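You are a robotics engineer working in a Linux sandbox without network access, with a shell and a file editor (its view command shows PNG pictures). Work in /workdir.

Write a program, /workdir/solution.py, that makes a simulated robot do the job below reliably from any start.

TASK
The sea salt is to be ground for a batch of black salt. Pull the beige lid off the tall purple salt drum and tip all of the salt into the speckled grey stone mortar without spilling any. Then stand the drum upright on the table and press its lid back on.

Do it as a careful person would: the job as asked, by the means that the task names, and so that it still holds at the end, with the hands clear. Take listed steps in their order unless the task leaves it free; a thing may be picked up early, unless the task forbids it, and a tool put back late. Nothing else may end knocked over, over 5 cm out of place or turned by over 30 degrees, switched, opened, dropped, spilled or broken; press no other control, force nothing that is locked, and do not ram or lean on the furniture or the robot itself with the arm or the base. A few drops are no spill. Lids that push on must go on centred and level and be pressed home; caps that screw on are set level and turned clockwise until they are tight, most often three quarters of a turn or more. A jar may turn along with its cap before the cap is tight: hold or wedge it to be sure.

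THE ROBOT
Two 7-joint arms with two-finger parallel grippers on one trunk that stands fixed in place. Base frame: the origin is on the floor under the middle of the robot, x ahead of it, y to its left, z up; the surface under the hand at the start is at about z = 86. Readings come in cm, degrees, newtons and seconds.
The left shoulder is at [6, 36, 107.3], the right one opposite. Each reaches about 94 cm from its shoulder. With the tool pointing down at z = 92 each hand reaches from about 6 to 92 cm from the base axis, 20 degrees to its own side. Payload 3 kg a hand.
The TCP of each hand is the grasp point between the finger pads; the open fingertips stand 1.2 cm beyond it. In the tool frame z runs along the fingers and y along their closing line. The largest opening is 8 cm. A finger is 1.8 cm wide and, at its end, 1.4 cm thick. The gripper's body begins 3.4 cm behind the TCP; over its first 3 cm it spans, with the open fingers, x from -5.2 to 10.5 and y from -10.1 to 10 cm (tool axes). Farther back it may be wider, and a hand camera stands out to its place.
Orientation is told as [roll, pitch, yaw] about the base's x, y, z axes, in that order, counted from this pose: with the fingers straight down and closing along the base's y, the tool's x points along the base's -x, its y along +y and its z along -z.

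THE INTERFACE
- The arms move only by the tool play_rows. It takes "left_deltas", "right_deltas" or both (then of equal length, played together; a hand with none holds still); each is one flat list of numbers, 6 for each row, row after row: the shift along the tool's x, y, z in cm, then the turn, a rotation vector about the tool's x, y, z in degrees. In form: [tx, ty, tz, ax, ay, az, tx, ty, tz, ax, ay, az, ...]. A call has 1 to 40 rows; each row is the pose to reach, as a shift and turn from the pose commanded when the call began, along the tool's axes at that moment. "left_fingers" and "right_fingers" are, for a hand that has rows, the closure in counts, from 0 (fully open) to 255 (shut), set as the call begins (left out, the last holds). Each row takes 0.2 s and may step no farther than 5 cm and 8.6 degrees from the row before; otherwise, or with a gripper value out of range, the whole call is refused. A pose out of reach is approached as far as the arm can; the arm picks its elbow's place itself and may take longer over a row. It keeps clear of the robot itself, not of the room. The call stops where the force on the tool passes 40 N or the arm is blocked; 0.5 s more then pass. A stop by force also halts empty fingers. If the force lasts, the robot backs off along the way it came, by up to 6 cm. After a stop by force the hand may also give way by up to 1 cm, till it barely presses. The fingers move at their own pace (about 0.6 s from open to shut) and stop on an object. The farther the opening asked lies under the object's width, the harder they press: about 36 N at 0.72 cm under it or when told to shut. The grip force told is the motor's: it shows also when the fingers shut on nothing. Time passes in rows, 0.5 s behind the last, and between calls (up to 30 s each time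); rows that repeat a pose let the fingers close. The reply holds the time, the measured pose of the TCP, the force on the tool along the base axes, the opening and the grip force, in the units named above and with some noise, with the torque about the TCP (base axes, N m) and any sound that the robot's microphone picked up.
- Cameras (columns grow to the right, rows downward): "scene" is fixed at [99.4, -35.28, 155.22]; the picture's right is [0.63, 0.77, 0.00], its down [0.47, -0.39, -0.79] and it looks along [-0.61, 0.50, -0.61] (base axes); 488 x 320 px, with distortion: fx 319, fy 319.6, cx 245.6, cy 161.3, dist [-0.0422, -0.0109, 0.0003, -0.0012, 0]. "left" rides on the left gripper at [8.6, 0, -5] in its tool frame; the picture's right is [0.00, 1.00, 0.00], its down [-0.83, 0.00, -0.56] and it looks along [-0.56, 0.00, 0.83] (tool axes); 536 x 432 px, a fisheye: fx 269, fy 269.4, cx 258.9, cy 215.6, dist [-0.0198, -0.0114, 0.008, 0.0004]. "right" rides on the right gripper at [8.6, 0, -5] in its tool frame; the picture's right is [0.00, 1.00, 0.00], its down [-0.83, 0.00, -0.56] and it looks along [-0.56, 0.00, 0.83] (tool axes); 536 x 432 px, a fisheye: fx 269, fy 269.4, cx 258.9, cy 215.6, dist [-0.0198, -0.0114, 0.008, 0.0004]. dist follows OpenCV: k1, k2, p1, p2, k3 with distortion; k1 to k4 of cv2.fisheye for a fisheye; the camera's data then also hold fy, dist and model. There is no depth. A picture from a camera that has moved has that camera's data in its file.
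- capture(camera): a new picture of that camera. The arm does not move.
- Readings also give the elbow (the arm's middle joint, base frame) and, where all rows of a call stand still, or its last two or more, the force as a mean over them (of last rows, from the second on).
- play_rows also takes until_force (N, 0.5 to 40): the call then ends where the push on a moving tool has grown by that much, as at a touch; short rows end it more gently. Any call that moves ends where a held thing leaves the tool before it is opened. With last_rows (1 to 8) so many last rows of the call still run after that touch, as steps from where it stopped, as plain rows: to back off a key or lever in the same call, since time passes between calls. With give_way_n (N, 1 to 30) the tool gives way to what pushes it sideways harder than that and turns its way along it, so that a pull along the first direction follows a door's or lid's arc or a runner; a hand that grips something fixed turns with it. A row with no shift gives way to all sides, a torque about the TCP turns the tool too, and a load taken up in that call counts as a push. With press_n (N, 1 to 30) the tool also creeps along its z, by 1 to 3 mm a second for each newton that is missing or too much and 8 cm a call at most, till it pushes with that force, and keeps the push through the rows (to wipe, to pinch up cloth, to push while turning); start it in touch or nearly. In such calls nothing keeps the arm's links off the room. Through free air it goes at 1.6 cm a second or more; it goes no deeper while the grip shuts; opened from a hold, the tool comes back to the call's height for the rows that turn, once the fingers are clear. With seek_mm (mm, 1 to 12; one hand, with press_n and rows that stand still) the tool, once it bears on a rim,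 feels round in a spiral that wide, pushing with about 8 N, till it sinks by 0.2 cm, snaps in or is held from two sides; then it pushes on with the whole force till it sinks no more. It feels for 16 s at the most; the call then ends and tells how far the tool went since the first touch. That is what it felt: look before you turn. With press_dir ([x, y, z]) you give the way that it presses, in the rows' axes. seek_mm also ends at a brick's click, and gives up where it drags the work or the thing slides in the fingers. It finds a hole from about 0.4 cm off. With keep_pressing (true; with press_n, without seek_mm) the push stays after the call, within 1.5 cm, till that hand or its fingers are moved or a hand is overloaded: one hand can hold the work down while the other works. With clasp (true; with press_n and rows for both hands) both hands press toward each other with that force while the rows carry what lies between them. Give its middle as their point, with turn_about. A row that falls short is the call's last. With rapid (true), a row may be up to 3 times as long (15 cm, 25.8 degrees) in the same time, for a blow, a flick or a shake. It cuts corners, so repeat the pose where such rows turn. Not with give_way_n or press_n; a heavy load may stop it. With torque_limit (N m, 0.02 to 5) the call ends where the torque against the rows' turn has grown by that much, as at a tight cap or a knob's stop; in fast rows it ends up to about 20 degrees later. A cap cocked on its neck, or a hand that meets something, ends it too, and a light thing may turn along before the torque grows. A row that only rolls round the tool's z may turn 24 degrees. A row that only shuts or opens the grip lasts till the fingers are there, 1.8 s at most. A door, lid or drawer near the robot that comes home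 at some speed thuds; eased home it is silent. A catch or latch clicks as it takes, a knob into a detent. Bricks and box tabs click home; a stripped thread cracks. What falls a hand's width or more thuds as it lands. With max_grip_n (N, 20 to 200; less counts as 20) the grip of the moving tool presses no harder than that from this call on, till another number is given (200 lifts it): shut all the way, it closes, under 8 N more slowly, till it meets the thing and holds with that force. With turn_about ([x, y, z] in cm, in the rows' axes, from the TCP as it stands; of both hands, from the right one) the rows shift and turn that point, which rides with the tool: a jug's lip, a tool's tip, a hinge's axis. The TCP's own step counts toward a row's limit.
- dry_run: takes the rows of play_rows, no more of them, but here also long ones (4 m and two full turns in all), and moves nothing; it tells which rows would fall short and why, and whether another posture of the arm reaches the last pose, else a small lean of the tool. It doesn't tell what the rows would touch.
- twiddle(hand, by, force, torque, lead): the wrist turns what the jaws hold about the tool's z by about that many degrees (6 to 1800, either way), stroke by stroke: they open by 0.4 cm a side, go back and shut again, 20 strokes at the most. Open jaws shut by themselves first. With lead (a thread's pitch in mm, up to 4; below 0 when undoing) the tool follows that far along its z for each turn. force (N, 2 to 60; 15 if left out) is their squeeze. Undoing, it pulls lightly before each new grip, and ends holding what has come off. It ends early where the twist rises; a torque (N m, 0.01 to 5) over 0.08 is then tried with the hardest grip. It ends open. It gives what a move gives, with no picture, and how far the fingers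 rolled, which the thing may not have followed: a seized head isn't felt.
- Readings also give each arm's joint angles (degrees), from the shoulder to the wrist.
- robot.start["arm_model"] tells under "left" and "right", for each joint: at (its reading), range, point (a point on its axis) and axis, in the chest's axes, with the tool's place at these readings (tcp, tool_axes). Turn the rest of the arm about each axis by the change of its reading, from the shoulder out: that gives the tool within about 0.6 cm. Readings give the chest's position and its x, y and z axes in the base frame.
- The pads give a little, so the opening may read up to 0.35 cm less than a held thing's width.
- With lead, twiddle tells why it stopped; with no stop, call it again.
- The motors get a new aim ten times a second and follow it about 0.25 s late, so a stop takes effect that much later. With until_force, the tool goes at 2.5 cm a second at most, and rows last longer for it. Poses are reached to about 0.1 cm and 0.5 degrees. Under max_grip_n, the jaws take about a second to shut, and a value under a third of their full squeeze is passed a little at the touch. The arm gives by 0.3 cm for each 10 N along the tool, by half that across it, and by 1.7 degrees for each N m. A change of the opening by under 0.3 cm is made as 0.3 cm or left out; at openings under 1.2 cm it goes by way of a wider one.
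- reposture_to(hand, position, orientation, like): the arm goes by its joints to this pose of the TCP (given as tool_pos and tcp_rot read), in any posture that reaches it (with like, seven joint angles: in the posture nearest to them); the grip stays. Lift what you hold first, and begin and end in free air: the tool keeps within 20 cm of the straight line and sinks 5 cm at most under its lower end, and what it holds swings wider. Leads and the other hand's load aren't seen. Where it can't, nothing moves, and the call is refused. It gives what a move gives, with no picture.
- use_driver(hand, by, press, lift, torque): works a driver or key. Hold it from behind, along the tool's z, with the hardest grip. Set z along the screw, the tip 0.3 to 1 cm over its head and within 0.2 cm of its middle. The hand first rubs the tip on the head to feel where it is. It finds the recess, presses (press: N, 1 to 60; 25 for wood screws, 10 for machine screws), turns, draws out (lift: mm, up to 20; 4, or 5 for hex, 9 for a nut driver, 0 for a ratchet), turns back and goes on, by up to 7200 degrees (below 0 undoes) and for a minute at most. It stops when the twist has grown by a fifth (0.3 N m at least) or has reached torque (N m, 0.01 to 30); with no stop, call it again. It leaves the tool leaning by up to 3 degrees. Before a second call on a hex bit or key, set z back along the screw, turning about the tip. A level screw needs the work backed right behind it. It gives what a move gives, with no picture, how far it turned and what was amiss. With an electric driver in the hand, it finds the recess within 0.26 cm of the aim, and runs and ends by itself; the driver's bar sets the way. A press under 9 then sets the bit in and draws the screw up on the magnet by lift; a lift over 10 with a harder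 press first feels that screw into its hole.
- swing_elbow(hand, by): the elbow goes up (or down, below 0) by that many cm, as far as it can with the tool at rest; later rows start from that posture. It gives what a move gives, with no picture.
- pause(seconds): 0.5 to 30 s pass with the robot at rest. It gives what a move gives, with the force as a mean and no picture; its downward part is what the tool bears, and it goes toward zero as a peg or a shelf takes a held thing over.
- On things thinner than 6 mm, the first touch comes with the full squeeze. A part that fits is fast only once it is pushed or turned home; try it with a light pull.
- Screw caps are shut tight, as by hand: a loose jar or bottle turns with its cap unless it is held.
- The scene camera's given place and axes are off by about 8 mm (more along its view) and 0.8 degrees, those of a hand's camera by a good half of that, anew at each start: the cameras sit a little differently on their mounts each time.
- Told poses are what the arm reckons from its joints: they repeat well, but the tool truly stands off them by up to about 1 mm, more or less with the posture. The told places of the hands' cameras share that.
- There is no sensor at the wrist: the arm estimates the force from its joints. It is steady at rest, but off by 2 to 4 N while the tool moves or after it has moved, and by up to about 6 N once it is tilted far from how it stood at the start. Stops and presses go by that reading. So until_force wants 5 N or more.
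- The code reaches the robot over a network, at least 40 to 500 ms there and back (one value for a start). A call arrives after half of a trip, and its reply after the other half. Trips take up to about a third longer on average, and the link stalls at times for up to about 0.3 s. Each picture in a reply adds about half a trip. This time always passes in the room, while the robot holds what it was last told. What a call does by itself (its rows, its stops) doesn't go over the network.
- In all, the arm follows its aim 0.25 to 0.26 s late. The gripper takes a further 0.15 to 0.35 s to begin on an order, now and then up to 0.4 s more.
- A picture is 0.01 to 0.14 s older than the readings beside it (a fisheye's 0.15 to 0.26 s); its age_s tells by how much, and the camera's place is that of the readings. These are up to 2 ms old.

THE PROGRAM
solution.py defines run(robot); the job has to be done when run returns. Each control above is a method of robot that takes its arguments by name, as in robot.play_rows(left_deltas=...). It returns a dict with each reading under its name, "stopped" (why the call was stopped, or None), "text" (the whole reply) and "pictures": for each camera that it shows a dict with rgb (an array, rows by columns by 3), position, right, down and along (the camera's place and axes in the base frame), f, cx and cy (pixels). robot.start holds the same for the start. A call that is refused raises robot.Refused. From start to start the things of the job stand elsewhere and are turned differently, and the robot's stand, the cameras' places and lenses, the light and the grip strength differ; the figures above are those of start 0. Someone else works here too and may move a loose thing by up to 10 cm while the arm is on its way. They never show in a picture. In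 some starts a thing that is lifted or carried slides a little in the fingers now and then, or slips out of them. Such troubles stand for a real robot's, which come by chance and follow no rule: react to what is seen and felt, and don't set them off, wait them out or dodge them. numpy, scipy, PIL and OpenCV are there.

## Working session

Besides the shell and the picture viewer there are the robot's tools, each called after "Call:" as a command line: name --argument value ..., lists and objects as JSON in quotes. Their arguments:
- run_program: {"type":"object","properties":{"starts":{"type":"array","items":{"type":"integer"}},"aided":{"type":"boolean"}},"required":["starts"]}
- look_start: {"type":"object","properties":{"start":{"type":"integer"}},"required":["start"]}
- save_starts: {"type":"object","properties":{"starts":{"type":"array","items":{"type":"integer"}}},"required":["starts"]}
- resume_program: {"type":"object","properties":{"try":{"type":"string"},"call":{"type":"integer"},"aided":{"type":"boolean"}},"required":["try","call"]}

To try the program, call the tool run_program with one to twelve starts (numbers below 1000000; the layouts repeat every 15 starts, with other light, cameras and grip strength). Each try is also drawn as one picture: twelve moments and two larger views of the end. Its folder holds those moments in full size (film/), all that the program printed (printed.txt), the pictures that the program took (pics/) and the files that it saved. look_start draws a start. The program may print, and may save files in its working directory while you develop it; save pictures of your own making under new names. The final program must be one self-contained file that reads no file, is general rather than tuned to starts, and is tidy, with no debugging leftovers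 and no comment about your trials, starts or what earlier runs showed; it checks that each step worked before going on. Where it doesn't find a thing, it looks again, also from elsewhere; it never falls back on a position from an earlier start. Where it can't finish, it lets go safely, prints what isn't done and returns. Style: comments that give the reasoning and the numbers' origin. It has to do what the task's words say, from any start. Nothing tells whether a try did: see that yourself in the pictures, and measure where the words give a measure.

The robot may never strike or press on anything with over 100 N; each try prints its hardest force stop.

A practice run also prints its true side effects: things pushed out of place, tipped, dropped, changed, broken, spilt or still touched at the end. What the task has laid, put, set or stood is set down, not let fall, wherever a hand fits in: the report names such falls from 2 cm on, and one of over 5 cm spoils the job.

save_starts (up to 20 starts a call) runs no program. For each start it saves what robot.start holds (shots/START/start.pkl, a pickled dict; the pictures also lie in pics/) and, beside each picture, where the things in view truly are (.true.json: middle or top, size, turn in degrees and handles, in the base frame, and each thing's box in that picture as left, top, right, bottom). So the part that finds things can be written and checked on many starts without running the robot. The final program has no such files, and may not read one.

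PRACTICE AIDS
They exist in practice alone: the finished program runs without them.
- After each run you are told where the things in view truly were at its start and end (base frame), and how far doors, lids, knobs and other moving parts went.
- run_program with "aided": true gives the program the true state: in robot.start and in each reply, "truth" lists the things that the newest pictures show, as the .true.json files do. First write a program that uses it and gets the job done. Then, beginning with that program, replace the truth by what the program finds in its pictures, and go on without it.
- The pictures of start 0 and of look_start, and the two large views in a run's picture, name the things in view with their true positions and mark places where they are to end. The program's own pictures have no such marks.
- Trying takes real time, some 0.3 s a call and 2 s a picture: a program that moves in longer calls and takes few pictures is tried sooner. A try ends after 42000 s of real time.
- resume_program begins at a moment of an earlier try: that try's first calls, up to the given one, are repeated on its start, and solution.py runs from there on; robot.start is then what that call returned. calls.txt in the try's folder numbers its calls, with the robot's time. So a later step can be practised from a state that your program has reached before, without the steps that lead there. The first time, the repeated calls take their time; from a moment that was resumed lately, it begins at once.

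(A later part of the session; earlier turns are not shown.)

```bash
cd /workdir && cat src/p3_plan.py
```

```text
# ---------------------------------------------------------------------------- planning

def grip_of(dip, height, ahead):
    """The drum's foot and axes in the frame of a hand that has it at this dip and height.

    ahead is how far the drum's axis stands in front of the TCP.
    """
    R = aim(0.0, dip)
    return Pose(R.T @ (ahead, 0.0, -height), R.T)


def depth_of(grip):
    """How far beyond the TCP the drum's axis crosses the middle of the fingers."""
    return grip.p[2] - grip.p[0] * grip.R[2, 2] / grip.R[0, 2]


def holding(grip, foot, axes):
    """The tool pose that puts the held drum's foot there, with these axes."""
    R = axes @ inverse(grip.R)
    return Pose(foot - turned(R, grip.p), R)


# The pads reach from 0.55 behind the TCP to 1.15 beyond it, and the palm is 3.4 behind it.
# With the axis 0.25 beyond the TCP the drum is amid the pads and 0.35 clear of the palm; a dip
# brings the palm's edge nearer, so it is slight.  At 8 cm the wrist clears the table by 3.
PADS_END = 1.15
SIDE_GRIPS = [grip_of(0, 8.0, 0.25), grip_of(0, 9.3, 0.25), grip_of(8, 8.0, 0.5), grip_of(8, 9.3, 0.5)]
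# Grips from above, only to fetch the drum out of a tight place.  The palm stays 0.3 clear of the
# lid, and the pads lie on the wall 0.5 under the lid's edge: any nearer, they may catch behind it.
TOP_GRIPS = [grip_of(90, 11.7, 0.0), grip_of(70, 11.9, 0.5), grip_of(60, 11.8, 0.85), grip_of(50, 11.75, 1.1), grip_of(35, 11.7, 1.1)]
STAND_OFF = 3.0        # from here the open fingers pass the lid with over 1 cm to either side
HOVER_UP, HOVER_BACK = 13.0, 5.0      # from there: the hand is above the lid and sees the whole drum
CARRY_LIFTS = (2.5, MORTAR_HEIGHT + 2.5)     # just off the table, or over the mortar

LID_DIP = 55.0         # the lid hand leans away from the other hand's camera, and its own looks down
LID_PULL = 3.0         # the two arms give by about 1.8 cm before 25 N are reached
LID_PEEK = 7.1         # back from the drum: the lid hand's camera is over its wall and sees all its bottom
LID_AWAY = 14.0        # from here on the drum can be lifted past the lid
# Near that dip the fingers' lowest corners are 1.5 right under the TCP.  To take a lid off the
# table they go down to 0.12 over it; ways are planned as far as 1 cm over it, and felt from there.
TABLE_PINCH, OVER_TABLE = 1.62, 2.5
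TABLE_GRIPS = [grip_of(LID_DIP + lean, OVER_TABLE, 0.0) for lean in (0, -10, 10)]

POUR_LOOK, POUR_SLOW, POUR_END = 60.0, 85.0, 140.0    # tilts; salt lies at rest up to 25 degrees
LIP_OVER_RIM = 1.5
LIP_SHORT = 2.0        # of the mortar's middle: the grains fly on by about that much
LIP_SHORT_TO_LOOK = 8.0     # the drum hides nothing of the mortar from there


def grasp_corners(grasp):
    """Hover, stand-off and grasp pose.  The last leg is level, so the pads stay under the lid's edge."""
    back = -level(heading_of(grasp.R))
    near = shifted(grasp, STAND_OFF * back)
    return shifted(near, HOVER_UP * UP + HOVER_BACK * back), near, grasp


def lid_pose(xy, heading):
    """The right hand on the seated lid.  It faces the left hand, so both centre the drum alike."""
    R = aim(heading + 180.0, LID_DIP)
    # The pads' middle is 0.3 beyond the TCP.  The rim goes 0.45 over it, so it has room to slide down.
    return Pose(on_table(xy, LID_MIDDLE - 0.45) - 0.3 * R[..., 2], R)


LidCorners = namedtuple("LidCorners", "seated off peek away high")


def lid_corners(seated):
    """From the seated lid up, and back out of the other hand's way."""
    off = shifted(seated, LID_PULL * UP)
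    back = -level(heading_of(seated.R))
    return LidCorners(seated, off, shifted(off, LID_PEEK * back), shifted(off, LID_AWAY * back),
                      shifted(off, (LID_AWAY + 3.0) * back + 12.0 * UP))


def waiting_ways(corners):
    """Ways for the lid to where it can wait during the pour; the short and low ones first."""
    return [[corners.away], [corners.away, corners.high]] + [
        [corners.away, corners.high, shifted(corners.high, (x, y, 0.0))] for x, y in ((-4, -14), (-12, -24), (0, -28), (-6, -40))]


def lid_outline(R):
    """Points round the held lid, in the frame of the hand, whose axes are R."""
    return LID_RADIUS * level(np.arange(0, 360, 45)) @ R


def levelled(R, grip):
    """The tool axes nearest to R at which a thing so held is level; for tilts up to 20 degrees."""
    return from_turn(np.degrees(np.cross(R @ grip.R[:, 2], UP))) @ R


def pour_pose(grip, mortar, heading, skew, tilt):
    """The left hand with the drum tipped toward heading + skew, all of it above the mortar's rim."""
    toward = level(heading + skew)
    tip = from_turn(np.cross(UP, toward) * tilt)
    height = MORTAR_HEIGHT + LIP_OVER_RIM + DRUM_HEIGHT * max(np.cos(np.radians(tilt)), 0.0)
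    # The lip is in its place long before the salt can begin to run.
    short = np.interp(tilt, (POUR_LOOK, POUR_LOOK + 15), (LIP_SHORT_TO_LOOK, LIP_SHORT))
    lip = on_table(mortar, height) - short * toward
    return holding(grip, lip - turned(tip, DRUM_HEIGHT * UP + DRUM_RADIUS * toward), tip @ about_z(heading))


def pour_way(tipping, first, last, spacing=5.0):
    """The poses from one tilt to another; tipping holds the other arguments of pour_pose()."""
    return [pour_pose(*tipping, tilt) for tilt in np.linspace(first, last, int(np.ceil(abs(last - first) / spacing)) + 1)]


def raised(tool, grip, height):
    """The tool's pose, moved up or down till the held drum's foot is that high over the table."""
    return shifted(tool, np.multiply.outer(TABLE_Z + height - (tool.p + turned(tool.R, grip.p))[..., 2], UP))


Pour = namedtuple("Pour", "merit which heading skew")


def plan_pour(q, grip, mortar, room):
    """The best pour from any of some postures that hold the drum upright.

    The drum tips away from the hand, which so stays above it and clear of the mortar.
    """
    which, heading, skew = (a.ravel() for a in np.meshgrid(
        np.arange(len(q)), np.arange(-130.0, -9, 12), (-45.0, -30.0, -15.0, 0.0)))
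    now = tool_pose("left", q[which])
    tipped = pour_way((grip, mortar, heading, skew), 0.0, POUR_END)
    poses = way(now, raised(now, grip, CARRY_LIFTS[1]), tipped[0], step=4.0) + tipped[1:]
    merit, _ = rate("left", q[which], poses, room, drum_outline(grip))
    best = np.argmax(merit - 1e-3 * np.abs(heading - heading_of(now.R)) - 1e-3 * np.abs(skew + 25))
    return Pour(merit[best], which[best], heading[best], skew[best])


def plan_wait(left, right, corners, grip, mortar, room, enough):
    """Where the lid is to wait so that there is a pour: the number of that way, and the pour."""
    best = (None, Pour(-np.inf, 0, 0.0, 0.0))
    for number, lid_way in enumerate(waiting_ways(corners)):
        poses = way(tool_pose("right", right), *lid_way, step=4.0)
        clear, ends = rate("right", right[None], poses, room, lid_outline(corners.seated.R))
        if clear[0] > 0:
            pour = plan_pour(left[None], grip, mortar, room.with_arm("right", ends[0], with_lid=True))
            best = max(best, (number, pour), key=lambda option: option[1].merit)
            if pour.merit >= enough:
                break
    return best


def plan_lid(xy, heading, room):
    """Merit of the right hand's way to the lid, and its postures on the lid and at the start of that way."""
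    corners = lid_corners(lid_pose(xy, heading))
    q = postures("right", corners.seated, spacing=8.0)
    if not len(q):
        return -np.inf, None, None
    merit, ends = rate("right", q, way(*corners, step=4.0), room)
    best = np.argmax(merit - 1e-3 * np.abs(ends[:, 2]))     # of equals, the one with the elbow on top
    return merit[best], q[best], ends[best]


# A place and a hold from which the drum can be opened, poured and shut, with the postures
# in which the two hands begin their ways to the drum and to its lid.
Station = namedtuple("Station", "xy heading grip left right")


def plan_station(xy, heading, mortar, room, enough):
    merit, on_lid, over_lid = plan_lid(xy, heading, room)
    if merit < enough:
        return None
    for grip in SIDE_GRIPS[:2]:
        corners = grasp_corners(holding(grip, on_table(xy), about_z(heading)))
        q = postures("left", corners[2], spacing=4.0)
        q = q[(q[:, 4] > 0) & (np.abs(q[:, 2]) < 80)]       # only this wrist can roll far enough to pour
        if not len(q):
            continue
        merit, hover = rate("left", q, way(*corners[::-1]), room)
        good = np.flatnonzero(merit >= max(enough, merit.max() - 0.15))
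        if len(good):
            good = good[np.argsort(q[good, 2])][np.unique(np.linspace(0, len(good) - 1, 3).astype(int))]
            pour = plan_pour(q[good], grip, mortar, room)
            k, lid = good[pour.which], lid_corners(lid_pose(xy, heading))
            if pour.merit >= enough and plan_wait(q[k], on_lid, lid, grip, mortar, room, enough)[1].merit >= enough:
                return Station(np.array(xy), heading, grip, hover[k], over_lid)
    return None


def work_places(drum, mortar, room, table):
    """Places and headings that have room for the left hand, the handiest first.

    Headings round -65 put the forearm along the closing line, so that its roll does the pour.
    """
    spots = np.array([drum] + [(x, y) for x in np.arange(46.0, 74, 3) for y in np.arange(-17.0, 35, 3)])
    spots = spots[(inside(table, spots) > 10) & (room.gap(on_table(spots, 3.0)[:, None], DRUM_RADIUS, table=False) > 2.0)]
    options = []
    for xy in spots:
        for heading in (-80.0, -65.0, -50.0):
            corners = grasp_corners(holding(SIDE_GRIPS[0], on_table(xy), about_z(heading)))
            q = postures("left", corners[2], spacing=12.0)
            q = q[(joint_room(q) > 15) & (q[:, 4] > 0)]
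            if not len(q):
                continue
            balls = arm_balls("left", q[np.argmin(np.abs(q[:, 2]))])
            gap = min(room.gap(balls + corner.p - corners[2].p, BALL_RADII, table=False) for corner in corners[1:])
            lid_way = xy + np.outer(np.linspace(0, LID_AWAY, 8), level(heading)[:2])
            over_mortar = max(MORTAR_RADIUS + 2 * LID_RADIUS - np.linalg.norm(lid_way - mortar, axis=1).min(), 0)
            # Room counts most, and a lid that isn't carried over the mortar; then short ways.
            carry = np.linalg.norm(xy - drum)
            cost = (8 * max(4.0 - gap, 0) + 3 * over_mortar + 0.3 * np.linalg.norm(xy - mortar) + 0.3 * carry
                    + 4 * (carry > 0) + 0.1 * abs(heading + 65) + 0.5 * max(xy[0] - 64, 0))
            if gap > 1.5:
                options.append((cost, xy, heading))
    return [option[1:] for option in sorted(options, key=lambda option: option[0])]


def plan_stations(drum, mortar, room, table, count=4):
    """A few stations, well apart; just one if the drum stands at the best already."""
    places, stations = work_places(drum, mortar, room, table), []
    for enough in (0.75, 0.4):
        tried = []
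        for xy, heading in places:
            if (all(np.linalg.norm(xy - station.xy) > 7 for station in stations) and len(tried) < 20
                    and all(np.linalg.norm(xy - old) > 4 or heading != old_heading for old, old_heading in tried)):
                tried.append((xy, heading))
                stations += filter(None, [plan_station(xy, heading, mortar, room, enough)])
                if len(stations) == count or stations and np.allclose(stations[0].xy, drum):
                    return stations
    return stations


Grasp = namedtuple("Grasp", "merit grip heading posture hover")


def grasps(hand, grip_list, xy, room):
    """Ways to take a round thing off the table, best first, with the postures at it and over it."""
    style, heading, q = [], [], []
    for k, grip in enumerate(grip_list):
        for angle in np.arange(-180.0, 180, 5 if grip_list is SIDE_GRIPS else 15):
            found = postures(hand, holding(grip, on_table(xy), about_z(angle)), spacing=6.0)
            found = found[joint_room(found) > LEAST_JOINT_ROOM]
            if len(found):
                gap = np.minimum(room.gap(arm_balls(hand, found), BALL_RADII), AMPLE_GAP)
                order = np.argsort(-gap - 0.02 * np.minimum(joint_room(found), 30) + 0.002 * np.abs(found[:, 2]))
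                for i in order[gap[order] > LEAST_GAP][:6:2]:
                    style, heading, q = style + [k], heading + [angle], q + [found[i]]
    if not q:
        return []
    merit, hover = rate(hand, q, way(*grasp_corners(tool_pose(hand, np.array(q)))[::-1], step=2.0), room)
    # The grips are listed best first, and a heading like a station's saves a swing.
    liking = merit - 0.04 * np.array(style) - 1e-3 * np.abs(np.add(heading, 65))
    return [Grasp(merit[k], grip_list[style[k]], heading[k], q[k], hover[k]) for k in np.argsort(-liking) if merit[k] > 0]


Fetch = namedtuple("Fetch", "merit hand grip heading hover station last_heading lift")


def plan_carry(hand, grasp, stations, room):
    """The best way to take the drum, upright, from a grasp to a station, and to leave it there."""
    merit, grip, heading, q, hover = grasp
    spot, lift, swing = (a.ravel() for a in np.meshgrid(np.arange(len(stations)), CARRY_LIFTS, (-50.0, -25, 0, 25, 50)))
    goal = holding(grip, on_table([stations[k].xy for k in spot]), about_z(heading + swing))
    q, up = np.tile(q, (len(spot), 1)), np.outer(lift, UP)
    start = tool_pose(hand, q)
    # Straight up the drum meets nothing, however near the map has its neighbours.
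    legs = (([start, shifted(start, up)], None), ([shifted(start, up), shifted(goal, up), goal], drum_outline(grip)),
            (grasp_corners(goal)[::-1], None))
    for corners, load in legs:
        leg_merit, q = rate(hand, q, way(*corners, step=4.0), room, load)
        merit = np.minimum(merit, leg_merit)
    merit = merit - 0.02 * spot - 0.01 * lift - 2e-4 * np.abs(swing)      # a low carry is the safest
    k = np.argmax(merit)
    return Fetch(merit[k], hand, grip, heading, hover, stations[spot[k]], heading + swing[k], lift[k])


def plan_fetch(drum, stations, rooms, can_swing):
    """How to bring the drum to a station: with the left hand and from the side, if that has room.

    rooms tells for each free hand what is in its way.
    """
    best = None
    for hand, room in rooms.items():
        for grip_list in (SIDE_GRIPS, TOP_GRIPS):
            options = grasps(hand, grip_list, drum, room)
            for grasp in options[:8] + options[8:60:4]:
                if (best is None or grasp.merit > best.merit) and can_swing(hand, grasp.hover):
                    fetch = plan_carry(hand, grasp, stations, room)
                    if fetch.merit > (0 if best is None else best.merit):
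                        best = fetch
                    if fetch.merit > 0.85:
                        return best
        if best is not None and best.merit > 0.3:
            break
    return best
```

```bash
cd /workdir && cat src/p4a_view.py src/p4b_fit.py src/p4d_hand.py src/p5_robot.py
```

```text
# ---------------------------------------------------------------------------- pictures

FAR = 200.0


def blurred(image, sigma):
    return cv2.GaussianBlur(image, (0, 0), sigma)


def ramp(value, low, high):
    return np.clip((value - low) / (high - low), 0, 1)


class View:
    """A picture of a hand's camera: its colours by kind, and where points show in it."""

    def __init__(self, hand, picture, balls, mount):
        self.hand, self.mount = hand, mount      # mount is shared by all views of that camera
        self.told = Pose(np.array(picture["position"]),
                         np.column_stack([picture[axis] for axis in ("right", "down", "along")]))
        self.focal, self.middle = np.array([picture["f"], picture["fy"]]), np.array([picture["cx"], picture["cy"]])
        self.lens = np.r_[picture["dist"][::-1], 1.0]
        self.rgb = blurred(picture["rgb"].astype(np.float32), 0.7)
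        red, green, blue = np.moveaxis(self.rgb, -1, 0)
        self.grey = self.rgb.mean(-1)
        # Green less blue is 45 to 120 on oak and lid, in the shade half of the brightness;
        # on stone it is a quarter of the brightness at most.  Only purple has less green
        # than red and blue together: by 0.07 to 0.25 of the sum, whatever the light's cast.
        self.wood = ramp((green - blue) / np.minimum(14 + 0.2 * self.grey, 42), 0.6, 1.4)
        self.purple = ramp((red + blue - 2 * green) / (3 * self.grey + 40), 0.02, 0.12)
        self.depth = self.depth_to(balls)

    @property
    def pose(self):
        return Pose(self.told.p + self.told.R @ self.mount[:3], self.told.R @ from_turn(self.mount[3:]))

    def project(self, points):
        pose = self.pose
        seen = (points - pose.p) @ pose.R
        aside = np.linalg.norm(seen[..., :2], axis=-1, keepdims=True) + 1e-9
        angle = np.minimum(np.arctan2(aside, seen[..., 2:]), 1.4)     # the lens ends long before
        return self.middle + self.focal * seen[..., :2] / aside * angle * np.polyval(self.lens, angle ** 2)

    def at(self, image, points):
        return sample(image, self.project(points))

    def sees(self, points):
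        return np.linalg.norm(points - self.told.p, axis=-1) < self.at(self.depth, points)

    def depth_to(self, balls):
        """How far each pixel sees before the robot is in the way; 0 at the lens's black edge."""
        rows, columns = self.grey.shape
        flat = (np.stack(np.meshgrid(np.arange(1.5, columns, 4), np.arange(1.5, rows, 4)), -1) - self.middle) / self.focal
        spread, angles = np.linalg.norm(flat, axis=-1, keepdims=True), np.linspace(0, 1.4, 100)
        angle = np.interp(spread, angles * np.polyval(self.lens, angles ** 2), angles)
        rays = np.concatenate([flat / spread * np.sin(angle), np.cos(angle)], -1) @ self.pose.R.T
        depth = np.where(angle[..., 0] < np.radians(60), FAR, 0.0)        # the edge is at 63 degrees
        for centre, radius in zip(balls[:, :3] - self.pose.p, balls[:, 3]):
            touch = centre @ centre - radius ** 2
            if np.linalg.norm(centre) > radius + 2:       # not the camera itself
                along = rays @ centre
                entry = along - np.sqrt(np.abs(along ** 2 - touch))
                depth = np.where(along > np.sqrt(touch), np.minimum(depth, entry), depth)
        depth = cv2.resize(depth.astype(np.float32), (columns, rows), interpolation=cv2.INTER_NEAREST)
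        return np.pad(depth[3:-3, 3:-3], 3)


def sample(image, pixels):
    """The image's values at pixels (column, row); 0 outside of it."""
    flat = pixels.reshape(-1, 2).astype(np.float32)
    block = np.resize(flat, (len(flat) // 1024 + 1, 1024, 2))       # remap wants a picture's shape
    values = cv2.remap(image, block, None, cv2.INTER_LINEAR).reshape(-1, *image.shape[2:])
    return values[:len(flat)].reshape(pixels.shape[:-1] + image.shape[2:])


def table_grid(xs, ys):
    return on_table(np.stack(np.meshgrid(xs, ys, indexing="ij"), -1))


def calibrate(views, mounts):
    """Corrects the cameras' mounts till all views show the wood's grain at the same place.

    The told places are off by about 0.5 cm and 0.5 degrees, too much to put a lid on by.
    """
    expected = np.tile([0.35, 0.35, 0.7, 0.35, 0.35, 0.35], 2)
    bare = [cv2.erode(((view.wood > 0.5) & (view.depth == FAR)).astype(np.float32), np.ones((5, 5))) for view in views]
    for cell in (0.9,) * 4 + (0.5,) * 4 + (0.25,) * 4:        # first the staves, then the grain
        grid = table_grid(np.arange(36, 100, cell), np.arange(-35, 50, cell))
        grains, weights, slopes = [], [], np.zeros((len(views),) + grid.shape[:2] + (12,), np.float32)
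        for view, mask, slope in zip(views, bare, slopes):
            pixels, camera = view.project(grid), view.pose
            weight = (sample(mask, pixels) > 0.9).astype(np.float32)

            def mean(values, sigma):
                return blurred(values * weight, sigma) / (blurred(weight, sigma) + 1e-6)

            shade = sample(np.log(blurred(view.grey, 2.5 * cell) + 10), pixels)
            grain = mean(shade, 1.0) - mean(shade, 4.0)
            grain /= np.sqrt(mean(grain ** 2, 8.0)) + 0.004
            # How the grain at each point changes as the camera shifts or turns.
            ray, along_table = grid - camera.p, np.stack(np.gradient(grain, cell), -1)
            change = np.dstack([along_table, -(along_table * ray[..., :2]).sum(-1) / ray[..., 2]])
            first = 0 if view.hand == "left" else 6
            slope[..., first:first + 6] = -np.dstack([change @ camera.R, np.radians(np.cross(ray, change) @ camera.R)])
            grains.append(grain)
            weights.append(cv2.erode(weight, np.ones((3, 3))))
        grains, weights = np.array(grains), np.array(weights)
        share = weights / (weights.sum(0) + 1e-6)
        errors = grains - (share * grains).sum(0)
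        slopes -= (share[..., None] * slopes).sum(0)
        weights /= 1 + (errors / 0.5) ** 2          # shadows and glare differ between the views
        slopes, now = slopes.reshape(-1, 12).astype(float), np.r_[mounts["left"], mounts["right"]]
        weighted = slopes.T * weights.ravel() / 20      # some 20 cells share each independent error
        step = np.linalg.solve(weighted @ slopes + np.diag(expected ** -2), -weighted @ errors.ravel() - now / expected ** 2)
        mounts["left"] += step[:6]
        mounts["right"] += step[6:]


# ---------------------------------------------------------------------------- edges

# Points in order along an edge, with the image's values higher to the left of the way as
# the picture shows it.  In an image with colours, any change counts.
Edge = namedtuple("Edge", "view image points")


def edge_strength(edge, offsets):
    """How clear (0 to 1) the edge is at so many pixels to the left of each point; and that way."""
    pixels = edge.view.project(edge.points)
    along = np.gradient(pixels, axis=0)
    left = along[:, ::-1] * [1, -1] / (np.linalg.norm(along, axis=1, keepdims=True) + 1e-9)
    across = pixels[:, None] + left[:, None] * offsets[:, None]
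    step = sample(edge.image, across + 1.2 * left[:, None]) - sample(edge.image, across - 1.2 * left[:, None])
    step = np.linalg.norm(step, axis=-1) if step.ndim == 3 else np.maximum(step, 0)
    return np.tanh(2 * step) * edge.view.sees(edge.points)[:, None], left


def clearness(edges):
    """The mean strength of what is in sight of these edges; 0 if that is under a quarter of them."""
    seen = np.concatenate([edge.view.sees(edge.points) for edge in edges])
    strength = np.concatenate([edge_strength(edge, np.linspace(-1.5, 1.5, 5))[0].max(1) for edge in edges])
    return strength[seen].mean() if seen.mean() > 0.25 else 0.0


def fit(pose, edges_of, freedoms):
    """Moves a thing till its edges lie on those in the pictures; gives the pose and their strength.

    Each freedom is a shift and a turn, as far as the thing may be off.  All combinations
    are put to the vote of the edge points, in an ever narrower band round the edges.
    """
    freedoms, offsets = np.array(freedoms, float), np.arange(-48, 48.1, 0.5)
    ticks = np.linspace(-1, 1, 33 if len(freedoms) < 3 else 17 if len(freedoms) < 4 else 9)
    trials = np.stack(np.meshgrid(*[ticks] * len(freedoms)), -1).reshape(-1, len(freedoms))
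    for band in (32.0, 16.0, 8.0, 4.0, 2.0, 1.0):
        votes, slopes = [], []
        for edge in edges_of(pose):
            strength, left = edge_strength(edge, offsets)
            nudges = freedoms[:, None, :3] + np.cross(np.radians(freedoms[:, None, 3:]), edge.points - pose.p)
            moved = edge.view.project(edge.points + 0.01 * nudges) - edge.view.project(edge.points)
            votes.append(strength)
            slopes.append((100 * moved * left).sum(-1).T)
        votes, slopes = np.vstack(votes), np.vstack(slopes)
        # Freedoms that show little in the picture get longer steps, but none beyond its range.
        sizes, ways = np.linalg.eigh(slopes.T @ slopes / len(slopes) / band ** 2 + np.eye(len(freedoms)) * (32 / band) ** 0.5)
        steps = trials / np.sqrt(sizes) @ ways.T
        votes = ndimage.gaussian_filter1d(votes, max(2 * (ticks[1] - ticks[0]) * min(band, np.abs(slopes).max()) * 0.7, 1.0), axis=1)
        column = np.clip((steps @ slopes.T - offsets[0]) * 2, 0, len(offsets) - 1.001)
        below, rows = column.astype(int), np.arange(len(votes))
        total = (votes[rows, below] * (below + 1 - column) + votes[rows, below + 1] * (column - below)).sum(1)
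        change = steps[np.argmax(total)] @ freedoms
        pose = Pose(pose.p + change[:3], from_turn(change[3:]) @ pose.R)
    return pose, clearness(edges_of(pose))


def shifts(*vectors):
    return [np.r_[vector, 0, 0, 0] for vector in vectors]


def facing(view, pose):
    """The angle round a round thing's axis at which the camera stands, and its distance from the axis."""
    x, y, _ = pose.R.T @ (view.pose.p - pose.p)
    return np.degrees(np.arctan2(y, x)), np.hypot(x, y)


def arc(pose, radius, height, first=0.0, last=352.5, count=48):
    """Points round a thing's axis; seen from above, the inside is to the left as the angle grows."""
    return pose.p + (radius * level(np.linspace(first, last, count)) + height * UP) @ pose.R.T


def upright(xy):
    return Pose(on_table(xy), np.eye(3))


def held(tool, grip):
    """Where a thing is that sits like this in the hand."""
    return Pose(tool.p + tool.R @ grip.p, tool.R @ grip.R)


def in_hand(tool, thing):
    return Pose(tool.R.T @ (thing.p - tool.p), tool.R.T @ thing.R)


def measure_grip(view, tool, grip, lid_on):
    """How the drum sits in the hand now, and how clear that is.

    Between flat pads it can slide along them and turn about the closing line, no more.
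    """
    x, y, z = tool.R.T
    drum, freedoms = held(tool, grip), shifts(x, 0.3 * y, z)
    if from_above(view, drum):        # a circle hardly shows its tilt
        edges_of = partial(top_edges, view, lid_on=lid_on)
    else:
        edges_of = partial(wall_edges, view, lid_on=lid_on, lowest=7.0)
        freedoms.append(np.r_[np.cross(np.radians(10) * y, drum.p - tool.p), 10 * y])
    # A fit draws in from 1 cm off; along its axis the drum may have slid farther.
    drum, clear = max((fit(shifted(drum, slide * drum.R[:, 2]), edges_of, freedoms) for slide in (1, 0, -1, -2, -3)),
                      key=lambda found: found[1])
    grip = in_hand(tool, drum)
    return Pose(grip.p * [1, 0, 1], grip.R), clear       # what shows along y is the camera's error


def measure_lid(view, tool, grip):
    """The same for the lid, whose pose is that of its rim's middle; so thin a thing can tilt any way."""
    believed = held(tool, grip)
    freedoms = shifts(*np.diag([0.6, 0.6, 1.0])) + [(0, 0, 0, 10, 0, 0), (0, 0, 0, 0, 10, 0)]
    lid, clear = fit(believed, partial(lid_edges, view), freedoms)
    if np.linalg.norm(to_turn(lid.R @ believed.R.T)) < 5.0:      # the picture tells a tilt to 3 degrees only
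        lid, clear = fit(believed, partial(lid_edges, view), freedoms[:3])
    return in_hand(tool, lid), clear


def salt_share(view, drum):
    """The share of the drum's bottom, as far as its mouth shows it, that has grains on it.

    Grains stand out from their surroundings by 15 % or so, the bare bottom's noise by 2 %.
    """
    bottom = table_grid(*[np.arange(-2.6, 2.6, 0.05)] * 2) - on_table((0, 0))
    bottom = drum.p + 0.2 * UP + bottom[np.linalg.norm(bottom, axis=-1) < 2.6]
    sight = view.pose.p - bottom
    at_mouth = bottom + sight * (DRUM_HEIGHT - 0.2) / sight[:, 2:] - drum.p
    bottom = bottom[np.linalg.norm(at_mouth[:, :2], axis=-1) < MOUTH_RADIUS - 0.3]
    around = blurred(view.grey, 2.0)
    return np.mean(view.at(np.abs(blurred(view.grey, 0.5) - around) / np.maximum(around, 30), bottom) > 0.1)


# ---------------------------------------------------------------------------- the robot

HANDS = ("left", "right")


def other(hand):
    return "right" if hand == "left" else "left"


class Body:
    """The robot's controls in terms of poses in the base frame, and its newest readings."""

    def __init__(self, robot):
        self.robot, self.now, self.heard = robot, robot.start, ""
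        # Rows count from the commanded pose, which no reading tells, so it is kept here.
        self.commanded = {hand: self.pose(hand) for hand in ("left", "right")}

    def pose(self, hand):
        turn = Rotation.from_euler("xyz", self.now[f"{hand}_tcp_rot"], degrees=True)
        return Pose(np.array(self.now[f"{hand}_tool_pos"]), turn.as_matrix() @ TOOL_AT_REST)

    def joints(self, hand):
        return np.array(self.now[f"{hand}_joint angles"])

    def force(self, hand):
        return np.array(self.now[f"{hand}_contact_force"])

    def holds(self, hand):
        """Drum and lid read 6.2 to 7.0 across; the fingers open to 8."""
        return 5.8 < self.now[f"{hand}_finger_gap"] < 7.4

    def call(self, control, **arguments):
        try:
            self.now = getattr(self.robot, control)(**arguments)
        except self.robot.Refused as refusal:
            raise Trouble(f"{control} was refused: {refusal}") from refusal
        self.heard += "".join(line for line in self.now["text"].splitlines() if line.startswith("heard"))

    def play(self, hand, poses, fingers=None, **options):
        """Goes through the poses.  With until_force a stop is an answer (True), else a fault."""
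        for first in range(0, len(poses), 40):
            base, rows = self.commanded[hand], poses[first:first + 40]
            options[f"{hand}_deltas"] = [float(value) for pose in rows for value in
                                         (*(base.R.T @ (pose.p - base.p)), *to_turn(base.R.T @ pose.R))]
            if fingers is not None:
                options[f"{hand}_fingers"] = fingers
            self.call("play_rows", **options)
            why = self.now["stopped"] or ("out of reach" if "out of reach" in self.now["text"] else None)
            self.commanded[hand] = self.pose(hand) if why else rows[-1]
            if why and "until_force" in options and "as was asked" in why:
                return True
            if why:
                raise Trouble(f"the {hand} hand's move ended early: {why}")
        return False

    def move(self, hand, *corners, step=3.0, turn=6.0, **options):
        return self.play(hand, way(self.commanded[hand], *corners, step=step, turn=turn), **options)

    def set_fingers(self, hand, closure, **options):
        # Six rows: up to 0.75 s till the gripper begins; a further 0.5 s follow each call.
        self.play(hand, [self.commanded[hand]] * 6, closure, **options)

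    def swing(self, hand, legs):
        """Goes by the joints through some postures."""
        for q in legs:
            pose = tool_pose(hand, q)
            with warnings.catch_warnings():
                warnings.simplefilter("ignore")     # a level hand is at the pole of these angles
                angles = Rotation.from_matrix(pose.R @ TOOL_AT_REST).as_euler("xyz", degrees=True)
            self.call("reposture_to", hand=hand, position=pose.p.tolist(), orientation=angles.tolist(), like=q.tolist())
            self.commanded[hand] = self.pose(hand) if self.now["stopped"] else pose
            if self.now["stopped"]:
                raise Trouble(f"the {hand} arm's swing ended early: {self.now['stopped']}")

    def pause(self, seconds):
        self.call("pause", seconds=seconds)

    def picture(self, camera):
        self.pause(0.5)       # a picture is up to 0.26 s older than the place told with it
        return self.robot.capture(camera=camera)["pictures"][camera]
```

```bash
cd /workdir && cat src/p4c_find.py src/dev_log.py src/dev_inj.py; cat lib.py; cat st.py; cat c28.py
```

```text
# ---------------------------------------------------------------------------- the things

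def lid_edges(view, pose):
    """The lid's outline from above, round its rim's middle; it is only a little paler than the table."""
    return [Edge(view, np.log(view.rgb + 20), arc(pose, LID_RADIUS, 0.2))]


def lying_lid_edges(view, pose):
    return lid_edges(view, shifted(pose, LID_THICKNESS / 2 * UP))


def top_edges(view, pose, lid_on):
    """The outline of the drum's lid, or its open mouth."""
    if lid_on:
        return lid_edges(view, shifted(pose, LID_MIDDLE * pose.R[:, 2]))
    return [Edge(view, view.purple, arc(pose, MOUTH_RADIUS, DRUM_HEIGHT)[::-1])]


def wall_edges(view, pose, lid_on, lowest=0.0):
    """The outline of the drum's wall: up one side, under the lid or round the mouth, and down."""
    image = (view.purple + 1 - view.wood) / 2        # the white label counts half
    angle, distance = facing(view, pose)
    half = np.degrees(np.arccos(min(DRUM_RADIUS / distance, 0.95)))
    rise = np.outer(np.linspace(lowest + 0.3, 11.5, 20), pose.R[:, 2])      # the lid hides what is higher
    foot = arc(pose, DRUM_RADIUS, 0.0, angle - half, angle + half, 16)
    lines = [foot[-1] + rise, foot[0] + rise[::-1]] + [foot] * (lowest == 0)
    front = (angle + 0.8 * half, angle - 0.8 * half, 14)
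    if lid_on:
        lines.append(arc(pose, *LID_EDGE, *front))
    if distance < 12:         # from near by the gold ring shows, and would pass for the lid's edge
        lines += [arc(pose, DRUM_RADIUS, GOLD_RING[0], *front), arc(pose, DRUM_RADIUS, GOLD_RING[1], *front)[::-1]]
    return [Edge(view, image, line) for line in lines] + ([] if lid_on else top_edges(view, pose, lid_on))


def from_above(view, pose):
    """Whether the drum's top hides most of its wall."""
    return facing(view, pose)[1] < min(6.0, 0.8 * ((view.pose.p - pose.p) @ pose.R[:, 2] - LID_TOP))


def drum_edges(view, pose, lid_on):
    return (top_edges if from_above(view, pose) else wall_edges)(view, pose, lid_on)


def mortar_rings(pose):
    return np.vstack([arc(pose, radius, height) for height, radius in MORTAR_PROFILE])


def mortar_edges(view, pose):
    points = mortar_rings(pose)
    hull = cv2.convexHull(view.project(points).astype(np.float32), clockwise=True, returnPoints=False)[:, 0]
    return [Edge(view, 1 - view.wood, points[hull])] if len(hull) > 2 else [Edge(view, view.wood, points[:3])]


def share_of(views, images, points_of):
    """The mean of the images over the points in sight (the last axis but one), in all views."""
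    total, count = 0.0, 3.0      # a few points alone prove nothing
    for view, image in zip(views, images):
        points = points_of(view)
        seen = view.sees(points)
        total, count = total + (view.at(image, points) * seen).sum(-1), count + seen.sum(-1)
    return total / count


def drum_likeness(views, spots):
    """How purple the pictures are where the near wall of a drum at each spot would be."""
    def wall(view):
        toward = view.pose.p - spots
        angles = np.degrees(np.arctan2(toward[..., 1:2], toward[..., :1])) + np.repeat([-50.0, 0, 50], 5)
        return spots[..., None, :] + DRUM_RADIUS * level(angles) + np.outer(np.tile(np.linspace(1, 11.5, 5), 3), UP)
    return share_of(views, [view.purple for view in views], wall)


def has_lid(views, xy):
    """Whether the drum's top is as bright as the table; its inside is half as bright."""
    top = on_table(xy, DRUM_HEIGHT) + np.vstack([radius * level(np.arange(0, 360, 30)) for radius in (0.8, 1.6, 2.3)])
    return share_of(views, [ramp(view.grey / np.median(view.grey[view.wood > 0.5]), 0.7, 1.0) for view in views], lambda view: top) > 0.5


def lid_likeness(views, spots):
    """How much the pictures show a beige disc lying at each spot, and oak round it."""
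    beiges = []
    for view in views:
        # The lid has 1.7 to 2.2 times the oak's blue, and still 30 or more less than its own green.
        _, green, blue = np.moveaxis(view.rgb, -1, 0)
        beiges.append(np.float32(ramp(blue / np.median(blue[view.wood > 0.5]), 1.2, 1.6) * ramp(green - blue, 10, 30)))
    disc = np.vstack([radius * level(np.arange(0, 360, 45)) for radius in (1.2, 2.6)]) + LID_THICKNESS * UP
    round_it = (LID_RADIUS + 1.2) * level(np.arange(0, 360, 30))
    return (share_of(views, beiges, lambda view: spots[..., None, :] + disc)
            - share_of(views, beiges, lambda view: spots[..., None, :] + round_it))


def mortar_likeness(views, spots):
    """How much the pictures show speckled stone at each spot, and none round it."""
    stones = []
    for view in views:
        # Speckles change the brightness by over 4 % nearly everywhere; iron, plastic and paper are smooth.
        shade = np.log(view.grey + 10)
        rough = cv2.medianBlur((255 * ramp(np.abs(shade - blurred(shade, 2.5)), 0, 0.1)).astype(np.uint8), 9)
        stones.append((ramp(rough / 2550, 0.01, 0.03) * (1 - view.wood) * (1 - view.purple)).astype(np.float32))
    body = np.vstack([radius * level(np.arange(0, 360, 45)) + height * UP for height, radius in ((8, 5.3), (7, 3), (3, 3))])
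    round_it = 8.5 * level(np.arange(0, 360, 30)) + 7 * UP
    return (share_of(views, stones, lambda view: spots[..., None, :] + body)
            - share_of(views, [1 - view.wood for view in views], lambda view: spots[..., None, :] + round_it))


Sighting = namedtuple("Sighting", "xy likeness clearness")


def locate(views, likeness, edges_of, near=None, within=14.0):
    """The best of the likeliest spots on the table, or near a place, once its outline is fitted."""
    spots = table_grid(MAP_X, MAP_Y) if near is None else table_grid(*(np.arange(-within, within + 0.5) + v for v in near))
    score = likeness(views, spots)
    peaks = np.argwhere(score == ndimage.maximum_filter(score, 7))
    found = []
    for peak in sorted(map(tuple, peaks), key=lambda peak: -score[peak])[:3]:
        pose, clear = fit(upright(spots[peak]), lambda pose: [edge for view in views for edge in edges_of(view, pose)],
                          shifts((2.0, 0, 0), (0, 2.0, 0)))
        found.append(Sighting(pose.p[:2], likeness(views, pose.p), clear))
    return max(found, key=lambda sighting: sighting.likeness * sighting.clearness ** 2)


def outline_mask(view, points, margin):
    mask = np.zeros(view.grey.shape, np.uint8)
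    if view.sees(points).any():
        cv2.fillConvexPoly(mask, cv2.convexHull(view.project(points).round().astype(np.int32)), 1)
    return cv2.dilate(mask, np.ones((2 * margin + 1,) * 2)) > 0


def inside(rectangle, points):
    """How far points lie within the nearest side of a rectangle, as OpenCV gives one."""
    middle, size, angle = rectangle
    return (np.divide(size, 2) - np.abs((points[..., :2] - middle) @ about_z(angle)[:2, :2])).min(-1)


TALLEST = 24        # how high a thing is taken to be whose top no view shows against the table


def map_table(views, known):
    """The distance to the nearest other thing for each cell of the map, and where the table is.

    A cell is free if any view sees wood through it.  known holds the outlines (as points)
    of the things that are kept track of by themselves; they prove nothing either way.
    """
    grid = table_grid(MAP_X, MAP_Y)
    cells = grid[:, :, None] + np.outer(np.arange(TALLEST), UP)
    free, blocked = [], []
    for view in views:
        hidden = np.any([outline_mask(view, points, 4) for points in known], axis=0)
        pixels, usable = view.project(cells), (view.depth == FAR) & ~hidden
        # Wood-coloured strips under 11 pixels (2 cm) wide are labels, or show through glass.
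        # Dark staves in the shade read 0.2 to 0.5; such a pixel proves nothing either.
        wood, maybe_wood = (cv2.dilate(cv2.erode(np.uint8(view.wood > least), np.ones((11, 11))), np.ones((9, 9))) > 0
                            for least in (0.5, 0.1))
        free.append(sample((wood & usable).astype(np.float32), pixels) > 0.9)
        blocked.append(sample((~maybe_wood & usable).astype(np.float32), pixels) > 0.5)
    # The table is the rectangle round the largest patch that most views show as wood.
    votes = np.sum(free, axis=0)[..., 0] - np.sum(blocked, axis=0)[..., 0]
    patches, _ = ndimage.label(ndimage.binary_opening(votes > 0, iterations=2))
    largest = grid[patches == 1 + np.argmax(np.bincount(patches.ravel())[1:])]
    table = cv2.minAreaRect(largest[:, :2].astype(np.float32))
    covers_table = np.zeros(cells.shape[:3], bool)
    for view, hit in zip(views, blocked):
        eye = view.pose.p
        behind = eye + (cells - eye) * (eye[2] - TABLE_Z) / (eye[2] - cells[..., 2:])
        covers_table |= hit & (inside(table, behind) > 2.0)
    # Things stand on the table: keep the columns that hide it from within 6 cm of it, up to
    # their first gap of over 4 cm.  Cells at a thing's side are easily lost, so widen by one.
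    solid = (np.sum(blocked, axis=0) > 1) & ~np.any(free, axis=0)
    heights = np.zeros(grid.shape[:2])
    for k in range(TALLEST):
        heights[solid[..., k] & ((k <= 6) & covers_table[..., k] | (heights > max(k - 5, 0)))] = k + 1
    parts, _ = ndimage.label(heights > 0)
    heights = ndimage.maximum_filter(heights * np.isin(parts, parts[solid[..., 0]]), 3)
    return ndimage.distance_transform_edt(MAP_Z - TABLE_Z >= heights[..., None]) - 0.5, table




# ---- development only
import pickle as _pk, sys as _sys, time as _tm, traceback as _tb
np.set_printoptions(precision=2, suppress=True, linewidth=220)
_f = open('detail.txt', 'w'); _log = []; _th = {}; _B = []
def _say(*a): print(*a, file=_f, flush=True)
def _short(v):
    if isinstance(v, Pose): return f'P{v.p}r{to_turn(v.R)}'
    if isinstance(v, (tuple, list)): return '(' + ' '.join(_short(x) for x in v) + ')'
    if isinstance(v, (float, np.floating)): return f'{v:.3f}'
    return str(v)
def _stack():
    f = _sys._getframe(2); n = []
    while f:
        if f.f_code.co_filename == _stack.__code__.co_filename and f.f_code.co_name not in ('look', 'w', '<listcomp>', 'run', '<lambda>', '_picture'): n.append(f.f_code.co_name)
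        f = f.f_back
    return '/'.join(n[::-1])
def _wrap(name, only=None):
    fn = globals()[name]
    def w(*a, **k):
        t = _tm.process_time(); r = fn(*a, **k); s = _stack()
        if not (only and any(x in s for x in only)): _say(f"{_B[0].now['t']:6.1f} {s} {name} {_tm.process_time()-t:.1f}s", _short(r))
        return r
    globals()[name] = w
for _n in 'locate calibrate measure_grip measure_lid salt_share plan_stations plan_fetch has_lid'.split(): _wrap(_n)
_wrap('fit', ('locate', 'measure_')); _wrap('plan_wait', ('plan_station',))
def _picture(self, camera):
    self.pause(0.5); r = self.robot.capture(camera=camera); tag = _stack(); t = {x['name']: x for x in r.get('truth', [])}
    _log.append((tag, {**self.now, 'pictures': r['pictures']}, t)); s = ''
    for n in ('salt drum', 'salt drum lid', 'mortar'):
        if n in t:
            s += f" {n.split()[-1]} {t[n]['centre']} {t[n].get('tilt')}"
            for h in HANDS:
                if self.holds(h) and n != 'mortar' and np.linalg.norm(t[n]['centre'] - self.pose(h).p) < (2.5 if 'lid' in n else 7) and ('lid' in n or h == camera):
                    s += f" in {h} {self.pose(h).R.T @ (t[n]['centre'] - self.pose(h).p)}"
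    _say(f"{self.now['t']:6.1f} #{len(_log)-1} {tag} [{camera}]{s} gaps {self.now['left_finger_gap']} {self.now['right_finger_gap']}")
    return r['pictures'][camera]
Body.picture = _picture
_call = Body.call
def w(self, control, **a):
    if not _B: _B.append(self)
    n = len(self.heard); _call(self, control, **a)
    if self.now['stopped'] or len(self.heard) > n: _say(f"{self.now['t']:6.1f} {_stack()} {control}", str(self.now['stopped'])[:90], self.heard[n:], self.force('left'), self.force('right'))
Body.call = w
_run = run
def run(robot):
    _log.append(('start', dict(robot.start), {x['name']: x for x in robot.start.get('truth', [])}))
    try: _run(robot)
    except Exception: print(_tb.format_exc()[-900:])
    finally: _pk.dump(_log, open('log.pkl', 'wb'))


# ---- development only: mishaps made on purpose, to practise the recovery
_done = set(); _mode = []
def _drop(job, hand):
    job.body.set_fingers(hand, OPEN); job.body.set_fingers(hand, SHUT)
_lift = Job.lift_drum
def lift_drum(self, heading, height):
    if not self.lid_on and 'x' not in _done:
        if _mode[0] == 'lid': _done.add('x'); _drop(self, 'right')
        if _mode[0] == 'drum':
            _done.add('x'); _lift(self, heading, height); _drop(self, 'left'); self.check_grip()
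    _lift(self, heading, height)
Job.lift_drum = lift_drum
_peek = Job.peek
def peek(self):
    if _mode[0] == 'lid0' and 'x' not in _done: _done.add('x'); _drop(self, 'right')
    return _peek(self)
Job.peek = peek
_take = Job.take_drum
def take_drum(self):
    if 'x' not in _done and _mode[0] in ('movedrum', 'movemortar'):
        _done.add('x'); rng = np.random.default_rng(int(self.drum[0] * 1000)); n = _mode[0][4:]
        while True:
            xy = getattr(self, n) + rng.uniform(4, 10) * level(rng.uniform(0, 360))[:2]
            if apart(xy, self.mortar if n == 'drum' else self.drum) > 12 and Room(self.clutter).gap(on_table(xy, 3)[None], 3.3 if n == 'drum' else 6.7, table=False) > 1: break
        print(n, getattr(self, n), 'believed at', xy); setattr(self, n, xy)
    _take(self)
Job.take_drum = take_drum
_run2 = run
def run(robot):
    _mode.append(MODES[int(round(robot.start['left_tool_pos'][0] * 100)) % len(MODES)]); print('mode', _mode[0]); _run2(robot)
MODES = ('movedrum', 'movemortar')
import glob as _g,os as _o
for _f in sorted(_g.glob('/workdir/src/p[1-5]*.py')): exec(compile(open(_f).read(),_f,'exec'))
from ds import *
import time,pickle,sys
np.set_printoptions(precision=2,suppress=True,linewidth=200)
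def balls_of(r): return np.vstack([arm_as_obstacle(h,np.array(r[h+'_joint angles'])) for h in('left','right')])
def mk(c,p,r,mounts): return View(c,p,balls_of(r),mounts[c])
def mounts_of(run): return pickle.load(open('/workdir/mounts.pkl','rb'))[run]
def tagged(L,tag,cam,mounts): return [(mk(cam,r['pictures'][cam],r,mounts),r,t) for g,r,t in L if g==tag and cam in r['pictures']]
def rpose(r,h): return Pose(np.array(r[h+'_tool_pos']),Rotation.from_euler('xyz',r[h+'_tcp_rot'],degrees=True).as_matrix()@TOOL_AT_REST)
def sheet(ims,cols,out='/workdir/v.png'):
    ims=[np.clip(i,0,255).astype(np.uint8) for i in ims];ims=[np.dstack([i]*3) if i.ndim==2 else i[...,::-1] for i in ims]
    while len(ims)%cols:ims.append(ims[0]*0)
    cv2.imwrite(out,np.vstack([np.hstack(ims[i:i+cols]) for i in range(0,len(ims),cols)]))
def state(run):
    L=log(run);m={'left':np.zeros(6),'right':np.zeros(6)}
    views=[mk(c,p,r,m) for g,r,t in L[:5] for c,p in r['pictures'].items() if c!='scene'];calibrate(views,m)
    D=locate(views,drum_likeness,lambda v,p:drum_edges(v,p,True)).xy;M=locate(views,mortar_likeness,mortar_edges).xy
    cl,table=map_table(views,[np.vstack([arc(upright(D),LID_RADIUS,h) for h in(0,LID_TOP)]),mortar_rings(upright(M))])
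    return L,m,views,D,M,Room(cl,[(M,MORTAR_RADIUS,9)]),table
def J(r,h): return np.array(r[h+'_joint angles'])
def why(hand,q,poses,room,load=None):
    path,ease=follow(hand,q,poses);steps=np.abs(np.diff(np.concatenate([np.asarray(q)[:,None],path],1),axis=1)).max((1,2))
    return np.c_[steps,100*ease,joint_room(path).min(1),room.gap(arm_balls(hand,path),BALL_RADII).min(1)],path
"""Per run: slides of drum and lid in the hands, weakest clearness, salt shares, snap force."""
import sys,re,glob,numpy as np
for run in sorted(sum([glob.glob(f'runs/{a}_*') for a in sys.argv[1:]],[]),key=lambda r:int(r.split('start')[1])):
    T=open(run+'/detail.txt').read().splitlines();v=lambda s:np.array(s.split(),float)
    dl=[];ll=[];last=None;lt=0
    for l in T:
        m=re.search(r'drum \[[^\]]*\] \S+ in \w+ \[([^\]]*)\]',l)
        if 'grasp' in l or 'peek' in l: last=None
        if m:
            p=v(m[1])
            if last is None and 'pour' in l: last=np.array([-1.2,0,.3]) if p[0]>-1.9 or p[0]<-3 else np.array([-2.5,0,.3])
            if last is not None and np.linalg.norm(p-last)>.45: dl.append(round(float(np.linalg.norm(p-last)),1))
            last=p
        m=re.search(r'lid \[[^\]]*\] (\S+) in right \[([^\]]*)\]',l)
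        if m and 'fetch' not in l: ll.append(v(m[2]));lt=max(lt,int(m[1]))
    g=lambda pat:[float(x) for l in T for x in re.findall(pat,l)]
    snap=[l.split('[')[-1].split()[-1].strip(']') for l in T if 'snap' in l]
    print(run.split('start')[1],'drum',dl,'lid %.1f %d'%(np.ptp(ll,axis=0).max() if ll else -1,lt),'fit %.2f'%min(g(r' fit .* ([\d.]+)\)$')),'grip %.2f'%min(g(r'measure_grip .* ([\d.]+)\)$') or [9]),'lid',g(r'measure_lid .* ([\d.]+)\)$'),'mort',min(g(r'find_mortar locate .* ([\d.]+) [\d.]+\)$')),min(g(r'find_mortar locate .* ([\d.]+)\)$')),'salt',g(r'salt_share \S+ ([\d.]+)'),'snap',snap)
from lib import *
g0=in_hand(lid_pose(np.zeros(2),180),Pose(on_table((0,0),LID_MIDDLE),np.eye(3)))
F=shifts(*np.diag([0.6, 0.6, 1.0])) + [(0, 0, 0, 10, 0, 0), (0, 0, 0, 0, 10, 0)]
ims=[]
for run in('runs/022_start62','runs/022_start61'):
    L=log(run);m={'left':np.zeros(6),'right':np.zeros(6)};calibrate([mk(c,p,r,m) for g,r,t in L[:5] for c,p in r['pictures'].items() if c!='scene'],m)
    for g,r,t in L:
        if g.endswith('press_lid'):
            T=rpose(r,'right');v=mk('right',r['pictures']['right'],r,m);H=about_z(heading_of(T.R));b=Pose(held(T,g0).p,np.eye(3));c=np.array(t['salt drum lid']['centre'])
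            p5,cl=fit(b,partial(lid_edges,v),F);p3,c3=fit(b,partial(lid_edges,v),F[:3]);p6,c6=fit(p5,partial(lid_edges,v),F)
            print(t['salt drum lid']['tilt'],(H.T@to_turn(p5.R))[:2],H.T@(p5.p-c),cl,'| again',(H.T@to_turn(p6.R))[:2],c6,'| flat',H.T@(p3.p-c),c3)
            im=v.rgb.copy()
            for p in v.project(lid_edges(v,p5)[0].points): cv2.circle(im,tuple(p.round().astype(int).tolist()),1,(0,255,0),-1)
            ims.append(cv2.resize(im[150:432,110:410],None,fx=1.3,fy=1.3))
sheet([ims[0],ims[2],ims[3]],3)
print(t['salt drum lid'])
```

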